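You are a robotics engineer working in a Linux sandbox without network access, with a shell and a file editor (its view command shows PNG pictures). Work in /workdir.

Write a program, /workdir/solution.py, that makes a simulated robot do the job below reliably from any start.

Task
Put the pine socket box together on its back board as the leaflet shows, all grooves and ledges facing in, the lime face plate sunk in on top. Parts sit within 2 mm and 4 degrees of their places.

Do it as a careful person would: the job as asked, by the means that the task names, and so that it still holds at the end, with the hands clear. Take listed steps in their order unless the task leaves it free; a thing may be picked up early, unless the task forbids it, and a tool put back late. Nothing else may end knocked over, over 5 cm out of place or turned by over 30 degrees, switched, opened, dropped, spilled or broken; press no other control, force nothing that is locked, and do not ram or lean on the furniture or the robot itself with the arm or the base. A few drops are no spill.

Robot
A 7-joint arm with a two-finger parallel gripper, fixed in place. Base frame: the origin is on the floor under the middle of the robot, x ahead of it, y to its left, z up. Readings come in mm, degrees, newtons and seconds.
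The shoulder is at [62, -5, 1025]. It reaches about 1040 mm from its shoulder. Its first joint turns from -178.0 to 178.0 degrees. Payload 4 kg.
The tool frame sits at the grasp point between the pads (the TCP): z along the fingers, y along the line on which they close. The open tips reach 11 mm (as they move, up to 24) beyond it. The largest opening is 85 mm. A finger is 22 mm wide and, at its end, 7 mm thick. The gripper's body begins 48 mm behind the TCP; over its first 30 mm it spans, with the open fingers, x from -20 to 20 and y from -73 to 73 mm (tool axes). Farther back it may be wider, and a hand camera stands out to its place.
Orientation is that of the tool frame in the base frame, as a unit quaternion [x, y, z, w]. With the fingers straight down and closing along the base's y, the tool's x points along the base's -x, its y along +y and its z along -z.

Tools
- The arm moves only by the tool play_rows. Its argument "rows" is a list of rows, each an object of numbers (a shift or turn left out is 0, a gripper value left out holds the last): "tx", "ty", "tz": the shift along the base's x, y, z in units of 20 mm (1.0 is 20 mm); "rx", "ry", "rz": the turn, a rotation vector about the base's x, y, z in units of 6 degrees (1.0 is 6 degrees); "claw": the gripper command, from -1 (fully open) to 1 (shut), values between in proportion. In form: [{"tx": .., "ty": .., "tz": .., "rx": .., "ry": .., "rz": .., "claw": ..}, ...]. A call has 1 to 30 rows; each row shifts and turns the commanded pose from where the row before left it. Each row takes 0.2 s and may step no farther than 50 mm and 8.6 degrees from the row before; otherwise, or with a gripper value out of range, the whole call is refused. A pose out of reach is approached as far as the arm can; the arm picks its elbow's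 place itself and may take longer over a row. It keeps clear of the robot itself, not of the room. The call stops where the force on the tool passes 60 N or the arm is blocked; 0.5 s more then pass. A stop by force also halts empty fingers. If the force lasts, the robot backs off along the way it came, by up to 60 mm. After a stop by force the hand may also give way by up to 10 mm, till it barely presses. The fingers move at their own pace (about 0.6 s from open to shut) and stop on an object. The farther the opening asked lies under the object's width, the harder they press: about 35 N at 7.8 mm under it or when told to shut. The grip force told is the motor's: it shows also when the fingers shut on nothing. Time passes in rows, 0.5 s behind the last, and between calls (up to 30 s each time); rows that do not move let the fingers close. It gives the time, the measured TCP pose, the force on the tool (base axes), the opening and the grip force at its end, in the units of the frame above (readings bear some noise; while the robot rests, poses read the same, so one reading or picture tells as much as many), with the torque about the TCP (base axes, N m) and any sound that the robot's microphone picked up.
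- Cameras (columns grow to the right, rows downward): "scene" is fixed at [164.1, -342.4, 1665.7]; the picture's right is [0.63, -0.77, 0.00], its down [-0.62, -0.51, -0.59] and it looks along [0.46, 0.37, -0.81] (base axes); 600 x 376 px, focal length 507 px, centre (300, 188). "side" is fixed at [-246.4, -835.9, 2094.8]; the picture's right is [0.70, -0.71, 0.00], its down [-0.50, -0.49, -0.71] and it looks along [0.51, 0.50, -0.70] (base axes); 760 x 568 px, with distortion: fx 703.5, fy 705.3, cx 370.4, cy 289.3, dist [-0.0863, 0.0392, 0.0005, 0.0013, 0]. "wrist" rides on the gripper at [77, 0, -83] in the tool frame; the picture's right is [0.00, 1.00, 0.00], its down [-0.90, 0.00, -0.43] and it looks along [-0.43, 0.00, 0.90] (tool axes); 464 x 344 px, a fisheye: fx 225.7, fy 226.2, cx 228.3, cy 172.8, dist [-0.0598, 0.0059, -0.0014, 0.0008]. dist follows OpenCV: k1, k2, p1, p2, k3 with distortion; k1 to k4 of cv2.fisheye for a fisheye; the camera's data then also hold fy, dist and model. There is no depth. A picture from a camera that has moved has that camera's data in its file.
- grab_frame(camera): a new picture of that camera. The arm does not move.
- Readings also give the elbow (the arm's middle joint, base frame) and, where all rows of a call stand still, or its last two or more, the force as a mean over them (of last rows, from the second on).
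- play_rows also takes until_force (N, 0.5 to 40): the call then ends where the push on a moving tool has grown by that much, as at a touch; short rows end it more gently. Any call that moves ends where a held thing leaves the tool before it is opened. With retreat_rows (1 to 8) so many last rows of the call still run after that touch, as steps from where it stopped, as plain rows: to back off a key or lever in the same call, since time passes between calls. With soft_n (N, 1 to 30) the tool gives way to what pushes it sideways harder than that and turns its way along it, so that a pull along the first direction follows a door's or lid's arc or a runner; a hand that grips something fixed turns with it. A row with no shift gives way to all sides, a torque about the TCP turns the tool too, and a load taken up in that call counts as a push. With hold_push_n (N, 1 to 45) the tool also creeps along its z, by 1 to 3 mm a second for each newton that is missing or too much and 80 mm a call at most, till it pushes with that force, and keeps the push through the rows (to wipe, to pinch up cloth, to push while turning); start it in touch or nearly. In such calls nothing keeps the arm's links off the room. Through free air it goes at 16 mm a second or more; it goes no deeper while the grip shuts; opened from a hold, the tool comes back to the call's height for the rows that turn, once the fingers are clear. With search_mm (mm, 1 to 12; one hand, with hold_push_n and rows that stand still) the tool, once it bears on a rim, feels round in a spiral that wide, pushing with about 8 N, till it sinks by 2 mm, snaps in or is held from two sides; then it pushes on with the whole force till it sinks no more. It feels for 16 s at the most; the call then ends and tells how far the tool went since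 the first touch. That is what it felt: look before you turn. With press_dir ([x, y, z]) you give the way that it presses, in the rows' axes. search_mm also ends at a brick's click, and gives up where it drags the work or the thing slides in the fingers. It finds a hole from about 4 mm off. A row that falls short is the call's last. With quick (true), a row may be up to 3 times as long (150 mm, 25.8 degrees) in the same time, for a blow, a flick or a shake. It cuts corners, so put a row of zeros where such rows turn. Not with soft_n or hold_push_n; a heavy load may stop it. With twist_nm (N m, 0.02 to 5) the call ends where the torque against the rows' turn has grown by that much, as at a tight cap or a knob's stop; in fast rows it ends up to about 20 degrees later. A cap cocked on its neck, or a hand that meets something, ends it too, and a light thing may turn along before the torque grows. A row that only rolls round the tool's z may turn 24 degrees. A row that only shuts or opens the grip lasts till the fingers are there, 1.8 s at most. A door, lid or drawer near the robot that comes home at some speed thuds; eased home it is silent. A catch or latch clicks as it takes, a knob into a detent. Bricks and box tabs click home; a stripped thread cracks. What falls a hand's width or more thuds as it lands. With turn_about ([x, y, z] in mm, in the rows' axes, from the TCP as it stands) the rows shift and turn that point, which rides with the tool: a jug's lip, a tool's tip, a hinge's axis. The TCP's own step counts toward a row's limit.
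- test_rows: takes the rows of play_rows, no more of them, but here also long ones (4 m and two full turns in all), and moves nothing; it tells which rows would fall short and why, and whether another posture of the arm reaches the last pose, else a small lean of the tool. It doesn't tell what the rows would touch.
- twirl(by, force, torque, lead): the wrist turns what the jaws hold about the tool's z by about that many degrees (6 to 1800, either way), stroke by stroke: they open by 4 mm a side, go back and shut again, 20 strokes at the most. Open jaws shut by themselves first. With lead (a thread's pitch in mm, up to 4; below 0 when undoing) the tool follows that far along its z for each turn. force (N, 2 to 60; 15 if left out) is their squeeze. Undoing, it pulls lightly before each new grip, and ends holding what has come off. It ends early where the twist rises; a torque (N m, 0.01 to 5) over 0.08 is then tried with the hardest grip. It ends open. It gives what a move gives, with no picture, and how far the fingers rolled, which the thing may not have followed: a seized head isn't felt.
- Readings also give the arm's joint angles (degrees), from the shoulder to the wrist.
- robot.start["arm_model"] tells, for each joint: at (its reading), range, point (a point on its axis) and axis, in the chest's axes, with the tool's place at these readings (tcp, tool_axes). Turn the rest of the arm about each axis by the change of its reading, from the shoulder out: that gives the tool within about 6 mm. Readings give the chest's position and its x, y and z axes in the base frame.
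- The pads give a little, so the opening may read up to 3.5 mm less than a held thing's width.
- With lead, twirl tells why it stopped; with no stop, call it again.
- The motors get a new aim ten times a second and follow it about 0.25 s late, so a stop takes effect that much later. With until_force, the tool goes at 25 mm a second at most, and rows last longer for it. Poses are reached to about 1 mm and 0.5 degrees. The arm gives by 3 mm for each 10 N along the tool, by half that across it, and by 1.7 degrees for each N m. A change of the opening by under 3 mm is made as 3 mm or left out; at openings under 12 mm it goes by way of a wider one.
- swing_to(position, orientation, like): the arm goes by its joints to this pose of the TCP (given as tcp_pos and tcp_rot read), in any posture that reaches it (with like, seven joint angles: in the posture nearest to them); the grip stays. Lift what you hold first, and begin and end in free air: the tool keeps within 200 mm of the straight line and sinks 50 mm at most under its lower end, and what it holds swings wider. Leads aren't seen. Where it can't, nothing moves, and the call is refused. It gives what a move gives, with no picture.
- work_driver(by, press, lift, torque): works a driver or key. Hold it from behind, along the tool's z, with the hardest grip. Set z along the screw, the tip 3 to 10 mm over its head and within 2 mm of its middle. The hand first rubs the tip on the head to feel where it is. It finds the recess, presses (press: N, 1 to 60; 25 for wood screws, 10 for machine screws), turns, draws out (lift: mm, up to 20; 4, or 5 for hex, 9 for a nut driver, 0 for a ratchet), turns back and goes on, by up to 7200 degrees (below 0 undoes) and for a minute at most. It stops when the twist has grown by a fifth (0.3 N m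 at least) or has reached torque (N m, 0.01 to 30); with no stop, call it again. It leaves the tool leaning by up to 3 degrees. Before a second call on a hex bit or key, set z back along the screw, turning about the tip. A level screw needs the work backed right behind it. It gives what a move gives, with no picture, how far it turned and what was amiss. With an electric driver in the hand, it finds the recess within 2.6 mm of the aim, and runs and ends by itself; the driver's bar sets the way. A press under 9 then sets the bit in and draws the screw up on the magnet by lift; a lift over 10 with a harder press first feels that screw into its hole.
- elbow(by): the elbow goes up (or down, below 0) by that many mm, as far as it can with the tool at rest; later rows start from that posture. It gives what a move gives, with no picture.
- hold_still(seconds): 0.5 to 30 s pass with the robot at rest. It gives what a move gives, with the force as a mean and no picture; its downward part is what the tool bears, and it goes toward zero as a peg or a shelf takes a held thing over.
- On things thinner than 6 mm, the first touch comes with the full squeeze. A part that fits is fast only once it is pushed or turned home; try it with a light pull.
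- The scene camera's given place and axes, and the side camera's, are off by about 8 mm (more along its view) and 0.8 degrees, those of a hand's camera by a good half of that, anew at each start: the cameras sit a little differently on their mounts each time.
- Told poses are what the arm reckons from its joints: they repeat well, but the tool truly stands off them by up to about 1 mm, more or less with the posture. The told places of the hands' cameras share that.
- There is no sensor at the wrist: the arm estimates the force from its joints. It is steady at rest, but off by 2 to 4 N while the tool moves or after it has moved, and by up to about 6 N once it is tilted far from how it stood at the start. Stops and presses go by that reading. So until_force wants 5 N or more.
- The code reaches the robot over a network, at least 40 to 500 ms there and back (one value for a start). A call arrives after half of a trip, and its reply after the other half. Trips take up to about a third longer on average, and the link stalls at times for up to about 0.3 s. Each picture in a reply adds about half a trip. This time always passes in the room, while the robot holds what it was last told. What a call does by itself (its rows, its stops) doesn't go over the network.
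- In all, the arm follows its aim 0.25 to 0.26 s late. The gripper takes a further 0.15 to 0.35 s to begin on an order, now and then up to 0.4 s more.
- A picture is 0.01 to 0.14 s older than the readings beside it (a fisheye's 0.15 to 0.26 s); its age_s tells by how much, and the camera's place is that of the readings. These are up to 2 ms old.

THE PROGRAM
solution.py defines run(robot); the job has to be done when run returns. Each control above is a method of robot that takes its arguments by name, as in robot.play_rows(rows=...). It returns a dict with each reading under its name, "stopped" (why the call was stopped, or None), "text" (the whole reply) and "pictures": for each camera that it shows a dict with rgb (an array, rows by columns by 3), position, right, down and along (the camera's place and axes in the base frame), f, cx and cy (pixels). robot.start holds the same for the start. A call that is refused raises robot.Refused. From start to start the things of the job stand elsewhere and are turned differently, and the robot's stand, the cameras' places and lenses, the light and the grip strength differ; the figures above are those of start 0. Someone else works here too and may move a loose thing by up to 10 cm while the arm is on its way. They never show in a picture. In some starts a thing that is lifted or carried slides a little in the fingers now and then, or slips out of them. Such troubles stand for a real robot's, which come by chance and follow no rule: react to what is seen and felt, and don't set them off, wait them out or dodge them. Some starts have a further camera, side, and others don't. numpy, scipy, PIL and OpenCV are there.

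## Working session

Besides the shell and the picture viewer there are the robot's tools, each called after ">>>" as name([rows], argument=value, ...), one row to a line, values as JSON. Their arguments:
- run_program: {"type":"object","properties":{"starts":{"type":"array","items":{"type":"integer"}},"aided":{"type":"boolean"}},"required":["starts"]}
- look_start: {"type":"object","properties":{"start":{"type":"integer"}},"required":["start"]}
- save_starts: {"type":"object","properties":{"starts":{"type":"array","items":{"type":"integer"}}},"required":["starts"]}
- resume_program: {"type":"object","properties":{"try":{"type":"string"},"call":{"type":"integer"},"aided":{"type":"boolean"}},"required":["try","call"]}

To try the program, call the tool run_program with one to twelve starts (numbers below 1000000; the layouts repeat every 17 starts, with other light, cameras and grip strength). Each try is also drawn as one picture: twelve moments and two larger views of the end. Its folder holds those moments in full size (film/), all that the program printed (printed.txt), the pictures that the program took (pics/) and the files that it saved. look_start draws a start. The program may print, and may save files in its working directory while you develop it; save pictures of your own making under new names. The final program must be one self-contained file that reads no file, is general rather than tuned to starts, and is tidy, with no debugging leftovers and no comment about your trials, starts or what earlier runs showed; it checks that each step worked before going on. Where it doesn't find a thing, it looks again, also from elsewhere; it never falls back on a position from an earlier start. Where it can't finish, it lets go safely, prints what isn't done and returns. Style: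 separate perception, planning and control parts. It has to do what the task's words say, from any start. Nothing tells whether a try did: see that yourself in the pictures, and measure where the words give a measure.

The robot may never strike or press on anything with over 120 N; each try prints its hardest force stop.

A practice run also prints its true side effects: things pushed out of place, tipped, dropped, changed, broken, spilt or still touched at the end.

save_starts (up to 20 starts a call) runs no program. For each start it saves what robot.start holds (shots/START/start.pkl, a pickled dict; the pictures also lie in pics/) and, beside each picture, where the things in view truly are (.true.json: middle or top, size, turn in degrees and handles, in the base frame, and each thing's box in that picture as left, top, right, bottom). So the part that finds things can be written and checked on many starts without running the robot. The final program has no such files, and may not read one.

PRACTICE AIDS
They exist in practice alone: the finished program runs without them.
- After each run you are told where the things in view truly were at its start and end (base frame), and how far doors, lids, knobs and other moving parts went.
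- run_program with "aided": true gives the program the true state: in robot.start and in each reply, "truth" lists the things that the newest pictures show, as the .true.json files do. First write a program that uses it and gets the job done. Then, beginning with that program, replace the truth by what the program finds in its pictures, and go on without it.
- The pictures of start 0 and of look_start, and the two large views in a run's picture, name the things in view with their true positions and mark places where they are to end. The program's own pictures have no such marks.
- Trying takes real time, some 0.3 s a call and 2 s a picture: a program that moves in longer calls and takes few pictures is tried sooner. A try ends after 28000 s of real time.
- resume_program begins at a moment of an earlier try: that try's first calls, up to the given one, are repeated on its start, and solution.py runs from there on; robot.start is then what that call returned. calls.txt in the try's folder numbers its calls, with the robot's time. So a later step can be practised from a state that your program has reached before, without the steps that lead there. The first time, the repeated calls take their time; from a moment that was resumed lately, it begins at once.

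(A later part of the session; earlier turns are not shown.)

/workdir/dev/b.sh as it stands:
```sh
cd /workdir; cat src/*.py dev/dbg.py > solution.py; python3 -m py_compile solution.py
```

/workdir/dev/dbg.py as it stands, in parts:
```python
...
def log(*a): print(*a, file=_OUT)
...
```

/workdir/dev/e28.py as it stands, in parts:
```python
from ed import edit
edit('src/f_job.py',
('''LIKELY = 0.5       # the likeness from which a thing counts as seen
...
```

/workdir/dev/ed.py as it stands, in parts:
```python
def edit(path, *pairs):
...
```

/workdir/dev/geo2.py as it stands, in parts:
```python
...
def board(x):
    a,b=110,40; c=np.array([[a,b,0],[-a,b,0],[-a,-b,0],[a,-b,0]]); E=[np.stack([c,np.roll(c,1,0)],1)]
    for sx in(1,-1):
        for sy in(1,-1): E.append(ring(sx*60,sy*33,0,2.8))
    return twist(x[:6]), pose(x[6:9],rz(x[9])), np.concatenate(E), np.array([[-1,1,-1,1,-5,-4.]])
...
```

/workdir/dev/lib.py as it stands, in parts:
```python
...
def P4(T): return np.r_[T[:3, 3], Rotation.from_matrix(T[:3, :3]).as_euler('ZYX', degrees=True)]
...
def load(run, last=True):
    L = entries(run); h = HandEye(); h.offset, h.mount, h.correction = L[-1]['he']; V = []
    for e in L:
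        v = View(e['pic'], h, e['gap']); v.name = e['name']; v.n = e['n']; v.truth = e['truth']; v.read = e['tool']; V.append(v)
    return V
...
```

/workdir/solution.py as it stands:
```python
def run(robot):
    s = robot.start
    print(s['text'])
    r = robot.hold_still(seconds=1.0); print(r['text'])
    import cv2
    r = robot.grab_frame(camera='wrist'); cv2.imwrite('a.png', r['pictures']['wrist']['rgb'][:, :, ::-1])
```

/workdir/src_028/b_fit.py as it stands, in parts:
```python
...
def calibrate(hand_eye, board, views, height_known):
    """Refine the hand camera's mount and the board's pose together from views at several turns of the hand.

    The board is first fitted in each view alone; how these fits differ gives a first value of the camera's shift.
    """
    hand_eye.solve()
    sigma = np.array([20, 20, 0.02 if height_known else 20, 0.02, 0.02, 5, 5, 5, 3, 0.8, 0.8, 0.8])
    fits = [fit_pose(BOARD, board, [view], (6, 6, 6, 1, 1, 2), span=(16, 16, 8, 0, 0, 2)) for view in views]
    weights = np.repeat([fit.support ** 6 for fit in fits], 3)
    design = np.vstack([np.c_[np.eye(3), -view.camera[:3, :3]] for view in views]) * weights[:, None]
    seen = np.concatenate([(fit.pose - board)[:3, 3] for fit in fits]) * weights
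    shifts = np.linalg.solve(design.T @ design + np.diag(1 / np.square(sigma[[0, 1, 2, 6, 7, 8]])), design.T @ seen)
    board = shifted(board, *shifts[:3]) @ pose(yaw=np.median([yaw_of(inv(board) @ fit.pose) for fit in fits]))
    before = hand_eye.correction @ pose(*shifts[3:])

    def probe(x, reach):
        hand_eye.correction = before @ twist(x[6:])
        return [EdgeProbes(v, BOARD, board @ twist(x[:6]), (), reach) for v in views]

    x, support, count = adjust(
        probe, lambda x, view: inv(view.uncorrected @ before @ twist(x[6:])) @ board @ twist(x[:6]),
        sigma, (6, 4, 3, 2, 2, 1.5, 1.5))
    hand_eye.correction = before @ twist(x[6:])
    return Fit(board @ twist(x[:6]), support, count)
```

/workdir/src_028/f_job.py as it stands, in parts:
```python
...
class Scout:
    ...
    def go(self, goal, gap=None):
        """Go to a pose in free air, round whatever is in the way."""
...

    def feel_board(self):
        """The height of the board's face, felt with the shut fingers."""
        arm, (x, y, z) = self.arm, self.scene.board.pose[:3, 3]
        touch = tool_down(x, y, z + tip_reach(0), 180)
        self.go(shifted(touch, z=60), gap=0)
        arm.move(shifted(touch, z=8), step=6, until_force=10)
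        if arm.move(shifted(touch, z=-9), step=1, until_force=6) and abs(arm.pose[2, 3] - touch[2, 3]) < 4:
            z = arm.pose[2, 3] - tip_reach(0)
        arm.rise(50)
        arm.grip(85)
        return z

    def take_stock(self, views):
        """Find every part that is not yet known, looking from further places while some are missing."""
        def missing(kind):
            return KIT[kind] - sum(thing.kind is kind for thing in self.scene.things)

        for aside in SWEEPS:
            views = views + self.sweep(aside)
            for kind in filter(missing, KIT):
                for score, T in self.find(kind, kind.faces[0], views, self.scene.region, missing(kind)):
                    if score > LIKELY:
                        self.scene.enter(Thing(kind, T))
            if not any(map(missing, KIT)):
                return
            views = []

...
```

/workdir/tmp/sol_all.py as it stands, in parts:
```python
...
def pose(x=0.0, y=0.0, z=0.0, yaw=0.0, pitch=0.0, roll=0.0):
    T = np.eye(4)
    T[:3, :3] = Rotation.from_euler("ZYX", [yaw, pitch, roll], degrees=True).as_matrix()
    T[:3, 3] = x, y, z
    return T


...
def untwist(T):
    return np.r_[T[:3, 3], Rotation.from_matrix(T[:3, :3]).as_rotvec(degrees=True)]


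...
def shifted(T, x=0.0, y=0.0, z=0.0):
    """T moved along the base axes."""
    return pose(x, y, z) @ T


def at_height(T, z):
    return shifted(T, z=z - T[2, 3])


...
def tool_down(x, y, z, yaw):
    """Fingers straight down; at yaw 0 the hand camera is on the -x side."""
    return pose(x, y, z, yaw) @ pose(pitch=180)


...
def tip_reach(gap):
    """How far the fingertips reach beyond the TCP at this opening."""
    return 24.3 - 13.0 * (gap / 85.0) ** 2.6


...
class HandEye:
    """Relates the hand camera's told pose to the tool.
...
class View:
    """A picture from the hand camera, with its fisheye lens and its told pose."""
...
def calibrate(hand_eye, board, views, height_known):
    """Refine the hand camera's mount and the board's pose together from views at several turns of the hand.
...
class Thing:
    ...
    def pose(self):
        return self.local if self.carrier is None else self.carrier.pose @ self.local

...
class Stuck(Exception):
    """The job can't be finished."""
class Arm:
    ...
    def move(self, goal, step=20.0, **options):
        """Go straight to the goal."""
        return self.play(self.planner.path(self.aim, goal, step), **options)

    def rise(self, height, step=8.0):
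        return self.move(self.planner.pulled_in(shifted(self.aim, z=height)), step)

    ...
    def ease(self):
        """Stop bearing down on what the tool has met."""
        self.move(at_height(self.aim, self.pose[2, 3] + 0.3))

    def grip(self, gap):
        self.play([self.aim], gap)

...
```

```bash
cd /workdir/dev && grep -l "759.86/\|FELT 759.86" ../runs/*/log.txt; python3 - <<'E'
from ed import edit
edit('src/f_job.py',
 (('    def feel_board(self):','    def take_stock'),'''    def feel_board(self):
        """The height of the board's face, felt with the shut fingers till two touches agree."""
        arm, (x, y, z) = self.arm, self.scene.board.pose[:3, 3]
        over, heights = tool_down(x, y, z + tip_reach(0) + 12, 180), []
        self.go(shifted(over, z=50), gap=0)
        arm.move(over, step=6, until_force=10)
        for _ in range(6):
            if arm.move(shifted(arm.aim, z=-25), step=1, until_force=6):
                heights.append(arm.pose[2, 3] - tip_reach(0))
                arm.ease()
                arm.rise(6, step=3)
            if len(heights) > 1 and abs(heights[-1] - heights[-2]) < 1:
                arm.rise(45)
                arm.grip(85)
                return np.mean(heights[-2:])
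        raise Stuck("the back board could not be felt")

'''))
edit('src/b_fit.py',('0.02, 0.02, 5, 5, 5, 3, 0.8, 0.8, 0.8])','0.02, 0.02, 5, 5, 5, 7, 0.8, 0.8, 0.8])'))
E
cat t4.py | head -30; grep -n "calibrate" *.py | head
```

```text
../runs/024_start65/log.txt
from lib import *
import os
N={'face plate':'lime face plate'}
for d in sorted(glob.glob('/workdir/runs/0[12]*')):
    r=d.split('/')[-1]
    if not os.path.exists(d+'/views.pkl'): continue
    last=None; out=[]
    for e in entries(r):
        held=[t for t in e.get('things',[]) if t[3]]
        if not held or not e.get('truth'): last=None; continue
        tr=e['truth']['things'] if isinstance(e['truth'],dict) else e['truth']
        c=[t for t in tr if t['name']==N.get(held[0][0],held[0][0])]
        if not c: continue
        t=min(c,key=lambda t:norm(t['centre']-held[0][1][:3,3])); p=apply(inv(e['tool']),t['centre'])
        ref=apply(inv(e['tool']),held[0][1][:3,3]) if last is None else last
        if norm(p-ref)>2.0 and e['gap']>3: out.append(f"v{e['n']} {held[0][0][:5]} {e['name']}{'*' if last is None else ''} {(p-ref).round(1)} t{t['tilt']}")
        last=p
    if out: print(r,'; '.join(out[:6]))
e4.py:12:    f = calibrate(a.hand_eye, board, vs); board = f.pose
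e6.py:12:    f = calibrate(a.hand_eye, board, vs); board = f.pose
m11.py:6:    f=calibrate(h,b,V[10:])
m3.py:16:    f=calibrate(h,b,V[10:]); print(r,P4(inv(b)@f.pose),'%.2f'%f.support,untwist(h.correction),h.offset[:2,3])
m5.py:11:    h.pairs=[(v.read,v.told) for v in V]; g=calibrate(h,B,V[10:]); g=calibrate(h,g.pose,V[10:]); z=g.pose[2,3]-15
m6.py:4:    h=V[0].hand_eye; h.pairs=[(v.read,v.told) for v in V]; g=calibrate(h,b,V[10:]); g=calibrate(h,g.pose,V[10:]); print(P4(g.pose),g.support,untwist(h.correction),h.offset[:3,3],h.mount[:3,3])
m8.py:6:    f=calibrate(h,b,V[5:11]); b=f.pose; print(P4(b),f.support,untwist(h.correction))
```

```bash
cd /workdir/dev && head -4 ../runs/024_start65/log.txt | cut -c1-200; cat > t5.py <<'E'
from lib import *
import sol_all, copy
def go(run):
    L=[]
    with open(f'/workdir/runs/{run}/views.pkl','rb') as f:
        for _ in range(20): L.append(pickle.load(f))
    S=[e for e in L if e['name']=='survey']
    C=[e for e in S if e['board'] is not None and np.allclose(e['he'][2],np.eye(4))]
    h=HandEye(); h.pairs=[(e['tool'],View(e['pic'],h,e['gap']).told) for e in S[:5+len(C)]]
    V=[View(e['pic'],h,e['gap']) for e in C]; b=C[0]['board']
    f=calibrate(h,b,V,False); s=f'{run} n{len(V)} start {b[2,3]:.1f} -> {f.pose[2,3]:.1f} {f.support:.2f} {untwist(h.correction)[:3]}'
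    c0=h.correction.copy()
    g=calibrate(h,at_height(f.pose,754.5),V,True); s+=f' | known {P4(g.pose)[[0,1,3]]} {g.support:.2f} {untwist(h.correction)[:3]}'
    c1=h.correction.copy()
    g=calibrate(h,g.pose,V,True); s+=f' | again {P4(g.pose)[[0,1,3]]} {g.support:.2f} {untwist(h.correction)[:3]}'
    print(s,flush=True)
for r in sys.argv[1:]: go(r)
E
python3 t5.py 024_start65 027_start76 027_start74 027_start71 028_start75 028_start78 028_start80 027_start70
```

```text
    #45 t=86 9 {'until_force': 10} p=[619.1  25.3 792.2] F=[-1.6 -0.9  0.7] gap=0.0  
    #46 t=90 17 {'until_force': 6} p=[619.5  25.2 779. ] F=[-0.4 -0.9  0.7] gap=0.0 stopped in row 17: the force on the tool changed by as much as was asked; the commanded pose now lies on the r 
  FELT 759.86 seen 759.86
    find dowel block z751 v15x16 0.81@[485.2 -10.   79.9] 0.39@[548.  623.3   0.2]Traceback (most recent call last):
  File "/workdir/dev/t5.py", line 17, in <module>
    for r in sys.argv[1:]: go(r)
                           ~~^^^
  File "/workdir/dev/t5.py", line 5, in go
    with open(f'/workdir/runs/{run}/views.pkl','rb') as f:
         ~~~~^^^^^^^^^^^^^^^^^^^^^^^^^^^^^^^^^^^^^^^
FileNotFoundError: [Errno 2] No such file or directory: '/workdir/runs/024_start65/views.pkl'
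```

```bash
cd /workdir/dev && python3 t5.py 027_start76 027_start74 027_start71 028_start75 028_start78 028_start80 027_start70; grep -h FELT ../runs/*start14/log.txt ../runs/*start31/log.txt ../runs/*start48/log.txt; cd ..; sh dev/b.sh; df -h /workdir | tail -1
```

```text
027_start76 n6 start 737.5 -> 754.8 0.95 [  2.1    2.77 -15.63] | known [ 619.83 -124.95   89.92] 0.95 [  2.07   2.64 -15.3 ] | again [ 619.83 -124.95   89.92] 0.95 [  2.06   2.63 -15.31]
027_start74 n6 start 765.0 -> 755.8 0.91 [-4.97 -1.79  6.96] | known [ 720.36 -124.37   90.04] 0.91 [-5.13 -2.36  8.24] | again [ 720.36 -124.37   90.04] 0.91 [-5.14 -2.36  8.24]
027_start71 n6 start 748.9 -> 755.0 0.94 [ 2.1  -1.17 -8.67] | known [619.87 125.13  90.16] 0.94 [ 2.1  -1.25 -8.22] | again [619.87 125.14  90.16] 0.94 [ 2.08 -1.24 -8.22]
028_start75 n6 start 755.1 -> 755.2 0.95 [0.08 4.73 4.81] | known [670.33 -74.5   90.08] 0.95 [0.01 4.5  5.48] | again [670.33 -74.5   90.08] 0.95 [0.   4.51 5.48]
028_start78 n6 start 751.7 -> 754.8 0.91 [-0.01 -1.63 -5.28] | known [719.85  75.42  89.97] 0.91 [-0.01 -1.69 -5.02] | again [719.85  75.42  89.97] 0.91 [-0.01 -1.67 -5.01]
028_start80 n6 start 755.3 -> 754.4 0.96 [-1.01  5.45  3.56] | known [ 669.81 -124.73   90.1 ] 0.96 [-1.    5.51  3.44] | again [ 669.81 -124.73   90.1 ] 0.96 [-1.    5.51  3.45]
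027_start70 n6 start 756.5 -> 755.4 0.95 [-1.73 -1.73 -1.89] | known [720.21  24.05  89.97] 0.95 [-1.87 -2.16 -1.02] | again [720.21  24.06  89.97] 0.95 [-1.88 -2.16 -1.02]
  FELT 754.80 seen 754.29
  FELT 754.60 seen 753.63
/dev/vda        252G  6.1G   76G   8% /grep: ../runs/*start14/log.txt: No such file or directory
grep: ../runs/*start31/log.txt: No such file or directory
```

>>> run_program(starts=[82,65,91,92,93,94,95,96], aided=false)

```text
start 82: the program ran to its end; ended at 811 s after 453 calls; force stops 0; side effects: none; picture: runs/031_start82/film.png
truly, at the start (base frame, mm): dowel middle [497.0, 50.0, 759.0], turned -100.0 degrees; dowel middle [490.0, 10.0, 759.0], turned -100.0 degrees; dowel middle [483.0, -29.0, 759.0], turned -100.0 degrees; dowel middle [476.0, -69.0, 759.0], turned -100.0 degrees; long side middle [532.0, -187.0, 760.0], turned -18.0 degrees; end piece middle [445.0, 351.0, 760.0], turned -139.0 degrees; long side middle [574.0, -298.0, 760.0], turned -27.0 degrees; end piece middle [450.0, 130.0, 760.0], turned -24.0 degrees; lime face plate middle [547.0, 332.0, 754.0], turned -73.0 degrees; clip-in switch middle [455.0, -402.0, 750.0], turned -93.0 degrees; clip-in blank middle [550.0, -402.0, 748.0], turned -86.0 degrees; clip-in switch middle [360.0, -402.0, 750.0], turned -85.0 degrees; clip-in switch middle [455.0, -467.0, 750.0], turned -96.0 degrees; clip-in switch middle [550.0, -467.0, 750.0], turned -90.0 degrees; clip-in switch middle [360.0, -467.0, 750.0], turned -87.0 degrees; dowel block middle [486.0, -10.0, 746.0], turned -100.0 degrees
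truly, at the end (base frame, mm): dowel middle [654.0, -34.0, 761.0], turned 15.0 degrees; dowel middle [654.0, 86.0, 761.0], turned 150.0 degrees; dowel middle [588.0, -34.0, 761.0], turned -39.0 degrees; dowel middle [587.0, 86.0, 761.0], turned -156.0 degrees; long side middle [587.0, 26.0, 775.0], turned 90.0 degrees; end piece middle [622.0, -66.0, 775.0], turned -90.0 degrees; long side middle [654.0, 26.0, 775.0], turned -90.0 degrees; end piece middle [620.0, 118.0, 775.0], turned 90.0 degrees; lime face plate middle [621.0, 25.0, 794.0], turned -90.0 degrees; back board middle [621.0, 25.0, 749.0], turned -90.0 degrees; dowel block middle [486.0, -10.0, 746.0], turned -100.0 degrees; plate rest middle [547.0, 332.0, 746.0], turned -73.0 degrees; socket box leaflet middle [731.0, 385.0, 873.0], turned -90.0 degrees
truly, parts that move: brown carton right top flap turns from 90 (shut) to 0 (open) degrees: -0 at the start, -0 to -0 on the way, -0 at the end

start 65: the program ran to its end; ended at 1134 s after 602 calls; force stops 0; side effects: none; picture: runs/031_start65/film.png
truly, at the start (base frame, mm): dowel middle [476.0, -69.0, 759.0], turned -100.0 degrees; long side middle [532.0, -187.0, 760.0], turned -18.0 degrees; end piece middle [445.0, 351.0, 760.0], turned -139.0 degrees; long side middle [574.0, -298.0, 760.0], turned -27.0 degrees; end piece middle [450.0, 130.0, 760.0], turned -24.0 degrees; lime face plate middle [547.0, 332.0, 754.0], turned -73.0 degrees; back board middle [620.0, 25.0, 749.0], turned -90.0 degrees; dowel block middle [486.0, -10.0, 746.0], turned -100.0 degrees; plate rest middle [547.0, 332.0, 746.0], turned -73.0 degrees; socket box leaflet middle [731.0, 385.0, 873.0], turned -90.0 degrees
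truly, at the end (base frame, mm): long side middle [587.0, 27.0, 775.0], turned 90.0 degrees; end piece middle [621.0, -65.0, 775.0], turned -90.0 degrees; long side middle [654.0, 27.0, 775.0], turned -90.0 degrees; end piece middle [621.0, 119.0, 775.0], turned 90.0 degrees; lime face plate middle [621.0, 27.0, 794.0], turned -90.0 degrees; back board middle [620.0, 26.0, 749.0], turned -90.0 degrees; dowel block middle [485.0, -9.0, 746.0], turned -100.0 degrees; plate rest middle [547.0, 332.0, 746.0], turned -73.0 degrees; socket box leaflet middle [731.0, 385.0, 873.0], turned -90.0 degrees
truly, parts that move: brown carton right top flap turns from 90 (shut) to 0 (open) degrees: -0 at the start, -0 to -0 on the way, -0 at the end; brown carton back top flap turns from 90 (shut) to 0 (open) degrees: 0 at the start, 0 to 0 on the way, 0 at the end; brown carton back wall turns from 90 (shut) to 0 (open) degrees: 178 at the start, 178 to 178 on the way, 178 at the end; brown carton right wall turns from 90 (shut) to 0 (open) degrees: 2 at the start, 2 to 2 on the way, 2 at the end; brown carton right bottom flap turns from 90 (shut) to 0 (open) degrees: -0 at the start, -0 to -0 on the way, -0 at the end
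Trying again: the dowel has left the fingers.
Trying again: the dowel has left the fingers.

start 91: the program ran to its end; ended at 848 s after 459 calls; force stops 0; side effects: none; picture: runs/031_start91/film.png
truly, at the start (base frame, mm): dowel middle [553.0, -46.0, 759.0], turned -71.0 degrees; dowel middle [566.0, -84.0, 759.0], turned -71.0 degrees; dowel middle [580.0, -122.0, 759.0], turned -71.0 degrees; dowel middle [593.0, -160.0, 759.0], turned -71.0 degrees; long side middle [681.0, -303.0, 760.0], turned -11.0 degrees; end piece middle [620.0, 38.0, 760.0], turned 140.0 degrees; long side middle [626.0, -383.0, 760.0], turned -165.0 degrees; end piece middle [568.0, 284.0, 760.0], turned -8.0 degrees; lime face plate middle [672.0, 232.0, 754.0], turned -82.0 degrees; dowel block middle [573.0, -103.0, 746.0], turned -71.0 degrees; back board middle [720.0, -125.0, 749.0], turned -90.0 degrees
truly, at the end (base frame, mm): dowel middle [754.0, -185.0, 761.0], turned 45.0 degrees; dowel middle [754.0, -65.0, 761.0], turned 136.0 degrees; dowel middle [688.0, -185.0, 761.0], turned -45.0 degrees; dowel middle [688.0, -65.0, 761.0], turned -135.0 degrees; long side middle [754.0, -125.0, 775.0], turned -90.0 degrees; end piece middle [722.0, -217.0, 775.0], turned -90.0 degrees; long side middle [688.0, -125.0, 775.0], turned 90.0 degrees; end piece middle [721.0, -33.0, 775.0], turned 90.0 degrees; lime face plate middle [721.0, -126.0, 794.0], turned -90.0 degrees; back board middle [721.0, -126.0, 749.0], turned -90.0 degrees; dowel block middle [573.0, -103.0, 746.0], turned -70.0 degrees; socket box leaflet middle [830.0, 228.0, 873.0], turned -89.0 degrees; plate rest middle [672.0, 232.0, 746.0], turned -82.0 degrees
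truly, parts that move: brown carton right top flap turns from 90 (shut) to 0 (open) degrees: -0 at the start, -0 to -0 on the way, -0 at the end; brown carton right wall turns from 90 (shut) to 0 (open) degrees: 2 at the start, 2 to 2 on the way, 2 at the end; brown carton back top flap turns from 90 (shut) to 0 (open) degrees: 0 at the start, 0 to 0 on the way, 0 at the end; brown carton right bottom flap turns from 90 (shut) to 0 (open) degrees: -0 at the start, -0 to -0 on the way, -0 at the end; brown carton back wall turns from 90 (shut) to 0 (open) degrees: 178 at the start, 178 to 178 on the way, 178 at the end

start 92: the program ran to its end; ended at 1070 s after 514 calls; force stops 0; side effects: none; picture: runs/031_start92/film.png
truly, at the start (base frame, mm): dowel middle [521.0, -60.0, 759.0], turned -60.0 degrees; dowel middle [541.0, -94.0, 759.0], turned -60.0 degrees; dowel middle [561.0, -129.0, 759.0], turned -60.0 degrees; long side middle [679.0, -279.0, 760.0], turned -14.0 degrees; end piece middle [617.0, 192.0, 760.0], turned -171.0 degrees; long side middle [580.0, -377.0, 760.0], turned -3.0 degrees; end piece middle [587.0, 64.0, 760.0], turned 147.0 degrees; lime face plate middle [523.0, 260.0, 754.0], turned -78.0 degrees; plate rest middle [523.0, 260.0, 746.0], turned -78.0 degrees; socket box leaflet middle [769.0, 275.0, 873.0], turned -92.0 degrees; red tape gun middle [508.0, 602.0, 769.0], turned 5.0 degrees; dowel block middle [531.0, -77.0, 746.0], turned -60.0 degrees
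truly, at the end (base frame, mm): long side middle [638.0, -74.0, 775.0], turned 90.0 degrees; end piece middle [672.0, 18.0, 775.0], turned 90.0 degrees; long side middle [704.0, -74.0, 775.0], turned -90.0 degrees; end piece middle [671.0, -167.0, 775.0], turned -90.0 degrees; lime face plate middle [672.0, -75.0, 794.0], turned -90.0 degrees; back board middle [671.0, -75.0, 749.0], turned -90.0 degrees; dowel block middle [531.0, -77.0, 746.0], turned -60.0 degrees; socket box leaflet middle [769.0, 275.0, 873.0], turned -92.0 degrees; plate rest middle [523.0, 260.0, 746.0], turned -78.0 degrees
truly, parts that move: brown carton right top flap turns from 90 (shut) to 0 (open) degrees: -0 at the start, -0 to -0 on the way, -0 at the end
Trying again: the dowel has left the fingers.

start 93: the program ran to its end; ended at 792 s after 454 calls; force stops 0; side effects: none; picture: runs/031_start93/film.png
truly, at the start (base frame, mm): dowel middle [498.0, -33.0, 759.0], turned -86.0 degrees; dowel middle [501.0, -73.0, 759.0], turned -86.0 degrees; dowel middle [503.0, -113.0, 759.0], turned -86.0 degrees; dowel middle [506.0, -153.0, 759.0], turned -86.0 degrees; long side middle [623.0, -395.0, 760.0], turned -13.0 degrees; end piece middle [424.0, 16.0, 760.0], turned 29.0 degrees; long side middle [646.0, -298.0, 760.0], turned 6.0 degrees; end piece middle [539.0, 64.0, 760.0], turned -75.0 degrees; lime face plate middle [521.0, 287.0, 754.0], turned -97.0 degrees; plate rest middle [521.0, 287.0, 746.0], turned -97.0 degrees; socket box leaflet middle [708.0, 233.0, 873.0], turned -90.0 degrees; red tape gun middle [459.0, 552.0, 769.0], turned 5.0 degrees; dowel block middle [502.0, -93.0, 746.0], turned -86.0 degrees
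truly, at the end (base frame, mm): dowel middle [653.0, -184.0, 761.0], turned 38.0 degrees; dowel middle [653.0, -64.0, 761.0], turned 163.0 degrees; dowel middle [587.0, -184.0, 761.0], turned -40.0 degrees; dowel middle [587.0, -64.0, 761.0], turned -151.0 degrees; long side middle [653.0, -124.0, 775.0], turned -90.0 degrees; end piece middle [620.0, -32.0, 775.0], turned 90.0 degrees; long side middle [587.0, -124.0, 775.0], turned 90.0 degrees; end piece middle [620.0, -216.0, 775.0], turned -90.0 degrees; lime face plate middle [620.0, -123.0, 794.0], turned -90.0 degrees; back board middle [620.0, -124.0, 749.0], turned -90.0 degrees; dowel block middle [502.0, -93.0, 746.0], turned -86.0 degrees; socket box leaflet middle [708.0, 233.0, 873.0], turned -90.0 degrees
truly, parts that move: brown carton right top flap turns from 90 (shut) to 0 (open) degrees: -0 at the start, -0 to -0 on the way, -0 at the end

start 94: the program ran to its end; ended at 819 s after 441 calls; force stops 0; side effects: none; picture: runs/031_start94/film.png
truly, at the start (base frame, mm): dowel middle [580.0, 83.0, 759.0], turned -76.0 degrees; dowel middle [590.0, 45.0, 759.0], turned -76.0 degrees; dowel middle [600.0, 6.0, 759.0], turned -76.0 degrees; long side middle [703.0, -258.0, 760.0], turned 177.0 degrees; end piece middle [670.0, 95.0, 760.0], turned 32.0 degrees; long side middle [683.0, -352.0, 760.0], turned -26.0 degrees; end piece middle [598.0, 155.0, 760.0], turned 86.0 degrees; lime face plate middle [620.0, 301.0, 754.0], turned -111.0 degrees; dowel block middle [595.0, 25.0, 746.0], turned -76.0 degrees; back board middle [720.0, -75.0, 749.0], turned -90.0 degrees; plate rest middle [620.0, 301.0, 746.0], turned -111.0 degrees; socket box leaflet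 middle [823.0, 284.0, 873.0], turned -86.0 degrees
truly, at the end (base frame, mm): dowel middle [754.0, -134.0, 761.0], turned 23.0 degrees; long side middle [687.0, -74.0, 775.0], turned 91.0 degrees; end piece middle [722.0, -166.0, 775.0], turned -89.0 degrees; long side middle [754.0, -73.0, 775.0], turned -89.0 degrees; end piece middle [719.0, 19.0, 775.0], turned 90.0 degrees; lime face plate middle [720.0, -74.0, 794.0], turned -89.0 degrees; back board middle [721.0, -74.0, 749.0], turned -90.0 degrees; dowel block middle [595.0, 25.0, 746.0], turned -76.0 degrees; socket box leaflet middle [823.0, 284.0, 873.0], turned -86.0 degrees; plate rest middle [620.0, 301.0, 746.0], turned -111.0 degrees
truly, parts that move: brown carton right top flap turns from 90 (shut) to 0 (open) degrees: -0 at the start, -0 to -0 on the way, -0 at the end

start 95: the program ran to its end; ended at 865 s after 460 calls; force stops 0; side effects: none; picture: runs/031_start95/film.png
truly, at the start (base frame, mm): dowel middle [608.0, 118.0, 759.0], turned -114.0 degrees; dowel middle [592.0, 81.0, 759.0], turned -114.0 degrees; dowel middle [575.0, 45.0, 759.0], turned -114.0 degrees; long side middle [868.0, 55.0, 760.0], turned -87.0 degrees; end piece middle [584.0, 257.0, 760.0], turned -109.0 degrees; long side middle [634.0, -153.0, 760.0], turned -50.0 degrees; end piece middle [668.0, 267.0, 760.0], turned -106.0 degrees; lime face plate middle [595.0, 393.0, 754.0], turned -93.0 degrees; plate rest middle [595.0, 393.0, 746.0], turned -93.0 degrees; dowel block middle [584.0, 63.0, 746.0], turned -114.0 degrees
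truly, at the end (base frame, mm): dowel middle [754.0, 16.0, 761.0], turned 8.0 degrees; dowel middle [754.0, 136.0, 761.0], turned 150.0 degrees; dowel middle [688.0, 15.0, 761.0], turned -45.0 degrees; long side middle [688.0, 75.0, 775.0], turned 90.0 degrees; end piece middle [722.0, -16.0, 775.0], turned -90.0 degrees; long side middle [754.0, 76.0, 775.0], turned -90.0 degrees; end piece middle [721.0, 168.0, 775.0], turned 90.0 degrees; lime face plate middle [721.0, 76.0, 794.0], turned -90.0 degrees; back board middle [721.0, 76.0, 749.0], turned -90.0 degrees; dowel block middle [583.0, 63.0, 746.0], turned -114.0 degrees; plate rest middle [595.0, 393.0, 746.0], turned -93.0 degrees; socket box leaflet middle [830.0, 427.0, 873.0], turned -89.0 degrees

start 96: the program ran to its end; ended at 964 s after 548 calls; force stops 0; side effects: none; picture: runs/031_start96/film.png
truly, at the start (base frame, mm): dowel middle [431.0, 13.0, 759.0], turned -76.0 degrees; dowel middle [440.0, -25.0, 759.0], turned -76.0 degrees; dowel middle [450.0, -64.0, 759.0], turned -76.0 degrees; dowel middle [460.0, -103.0, 759.0], turned -76.0 degrees; long side middle [482.0, -356.0, 760.0], turned 168.0 degrees; end piece middle [422.0, 155.0, 760.0], turned 15.0 degrees; long side middle [534.0, -261.0, 760.0], turned 156.0 degrees; end piece middle [380.0, 68.0, 760.0], turned -169.0 degrees; lime face plate middle [421.0, 328.0, 754.0], turned -102.0 degrees; plate rest middle [421.0, 328.0, 746.0], turned -102.0 degrees; socket box leaflet middle [655.0, 289.0, 873.0], turned -92.0 degrees; dowel block middle [445.0, -45.0, 746.0], turned -76.0 degrees
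truly, at the end (base frame, mm): dowel middle [605.0, -135.0, 761.0], turned 15.0 degrees; dowel middle [604.0, -15.0, 761.0], turned 148.0 degrees; dowel middle [538.0, -136.0, 761.0], turned -27.0 degrees; dowel middle [538.0, -16.0, 761.0], turned -137.0 degrees; long side middle [538.0, -76.0, 775.0], turned 91.0 degrees; end piece middle [570.0, 17.0, 775.0], turned 90.0 degrees; long side middle [604.0, -75.0, 775.0], turned -90.0 degrees; end piece middle [572.0, -168.0, 775.0], turned -89.0 degrees; lime face plate middle [571.0, -76.0, 794.0], turned -89.0 degrees; back board middle [571.0, -76.0, 749.0], turned -90.0 degrees; dowel block middle [445.0, -45.0, 746.0], turned -76.0 degrees; socket box leaflet middle [655.0, 289.0, 873.0], turned -92.0 degrees
truly, parts that move: brown carton right top flap turns from 90 (shut) to 0 (open) degrees: -0 at the start, -0 to -0 on the way, -0 at the end
Trying again: the long side has left the fingers.
Trying again: the end piece has left the fingers.
```

```bash
cd /workdir; grep -h FELT runs/031*/log.txt; sed -n 1,8p runs/031_start82/log.txt | cut -c1-170; for f in runs/031*/log.txt; do echo == $f; grep -E '^!!|SEEK|FOUND|PRESS|DRAG|END|seated False|still .* False|lower False' $f | cut -c1-150; done; cd dev; python3 t5.py 031_start82 031_start65
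```

```text
  FELT 754.85 seen 759.42
  FELT 754.50 seen 750.32
  FELT 753.75 seen 755.71
  FELT 754.55 seen 755.14
  FELT 754.30 seen 754.42
  FELT 754.55 seen 755.38
  FELT 754.40 seen 754.40
  FELT 754.30 seen 748.25
    #44 t=92 9 {'until_force': 10} p=[619.8  25.6 785.7] F=[-2.4 -1.  -0.2] gap=0.0  
    #45 t=95 25 {'until_force': 6} p=[619.5  25.4 778.8] F=[-2.2 -2.1  1.3] gap=0.0 stopped in row 11: the force on the tool changed by as much as was asked; the commande
    #48 t=100 25 {'until_force': 6} p=[619.5  25.4 778.8] F=[-3.7  0.5  1.6] gap=0.0 stopped in row 10: the force on the tool changed by as much as was asked; the command
  FELT 754.50 seen 750.32
    find dowel block z745 v15x16 0.88@[485.9 -10.   80. ] 0.46@[548.  623.2   0.1]
    find face plate z753 v15x16 0.89@[547.2 332.3 107.4]
    find long side z759 v15x16 0.84@[ 532.3 -187.7  -17.6] 0.83@[ 573.8 -298.2  -26.5]
    find end piece z759 v15x16 0.88@[ 448.7  130.  -114.1] 0.83@[445.6 351.5 130.9]
== runs/031_start65/log.txt
!! Setback #200 v36 t=376 the dowel has left the fingers
  SEEK dowel #201 v36
  FOUND [433.83  12.52 742.85 138.89  90.     0.  ] 
!! Setback #291 v52 t=572 the dowel has left the fingers
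  SEEK dowel #292 v52
  FOUND [484.86 433.42 742.85 149.12  90.     0.  ] 
END calls 602 views 110 t=1134 real 1017 cpu 255 elb 32 q3 56
== runs/031_start82/log.txt
END calls 453 views 83 t=811 real 808 cpu 162 elb 17 q3 62
== runs/031_start91/log.txt
  lower False [-0.83  0.17 40.    0.36  0.42 -0.12]
END calls 459 views 84 t=848 real 820 cpu 161 elb 12 q3 43
== runs/031_start92/log.txt
  lower False [ 0.25 -0.21  9.    0.24 -0.13  0.07]
!! Setback #213 v38 t=453 the dowel has left the fingers
  SEEK dowel #214 v38
  FOUND [ 704.24 -135.36  761.54  -90.12   -1.69    0.96] 
  PRESS [   0.35   -0.62    0.9  -179.93   -1.65    0.87]
  lower False [ 0.02 -0.57 21.   -0.04 -0.14  0.02]
  lower False [ 0.72  0.09 40.   -0.13 -0.46 -0.05]
  lower False [ 1.1   0.61 39.99 -0.05 -0.5  -0.22]
  lower False [ 1.24  0.23 39.99  0.04 -0.41  0.12]
END calls 514 views 91 t=1070 real 909 cpu 174 elb 21 q3 62
== runs/031_start93/log.txt
END calls 454 views 83 t=792 real 795 cpu 163 elb 19 q3 66
== runs/031_start94/log.txt
END calls 441 views 83 t=819 real 801 cpu 159 elb 9 q3 53
== runs/031_start95/log.txt
  lower False [ 0.68 -0.01  9.   -0.01 -0.3  -0.08]
END calls 460 views 84 t=865 real 851 cpu 186 elb 12 q3 51
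== runs/031_start96/log.txt
!! Setback #298 v53 t=543 the long side has left the fingers
  SEEK long side #299 v53
  FOUND [ 482.43 -356.07  759.3   168.14   -0.     -0.  ] 
!! Setback #395 v73 t=724 the end piece has left the fingers
  SEEK end piece #396 v73
  FOUND [442.09 -18.26 771.31 133.05   0.     0.  ] 
  lower False [-1.19 -0.18 40.    0.14  0.29  0.2 ]
END calls 548 views 101 t=964 real 918 cpu 208 elb 32 q3 55
031_start82 n6 start 756.8 -> 750.3 0.95 [ 1.26  1.57 10.58] | known [620.07  25.17  90.09] 0.95 [1.24 3.42 6.8 ] | again [620.07  25.17  90.09] 0.95 [1.24 3.42 6.8 ]
031_start65 n6 start 753.5 -> 759.4 0.94 [-3.73  3.92 -3.27] | known [619.9   25.09  89.95] 0.94 [-3.72  1.81  1.16] | again [619.89  25.09  89.95] 0.94 [-3.72  1.81  1.17]
```

```bash
cd /workdir && sh dev/b.sh && echo "LIMIT=2600" >> solution.py && cat > dev/br.sh <<'E'
cd /workdir; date; for f in runs/$1*/log.txt; do echo == $f $(grep -c 'lower False' $f) $(grep -h FELT $f) $(tail -1 $f); grep -E '^!!|SEEK|FOUND|PRESS|DRAG|seated False|still .* False' $f | cut -c1-150; done
E
```

```text
(no output)
```

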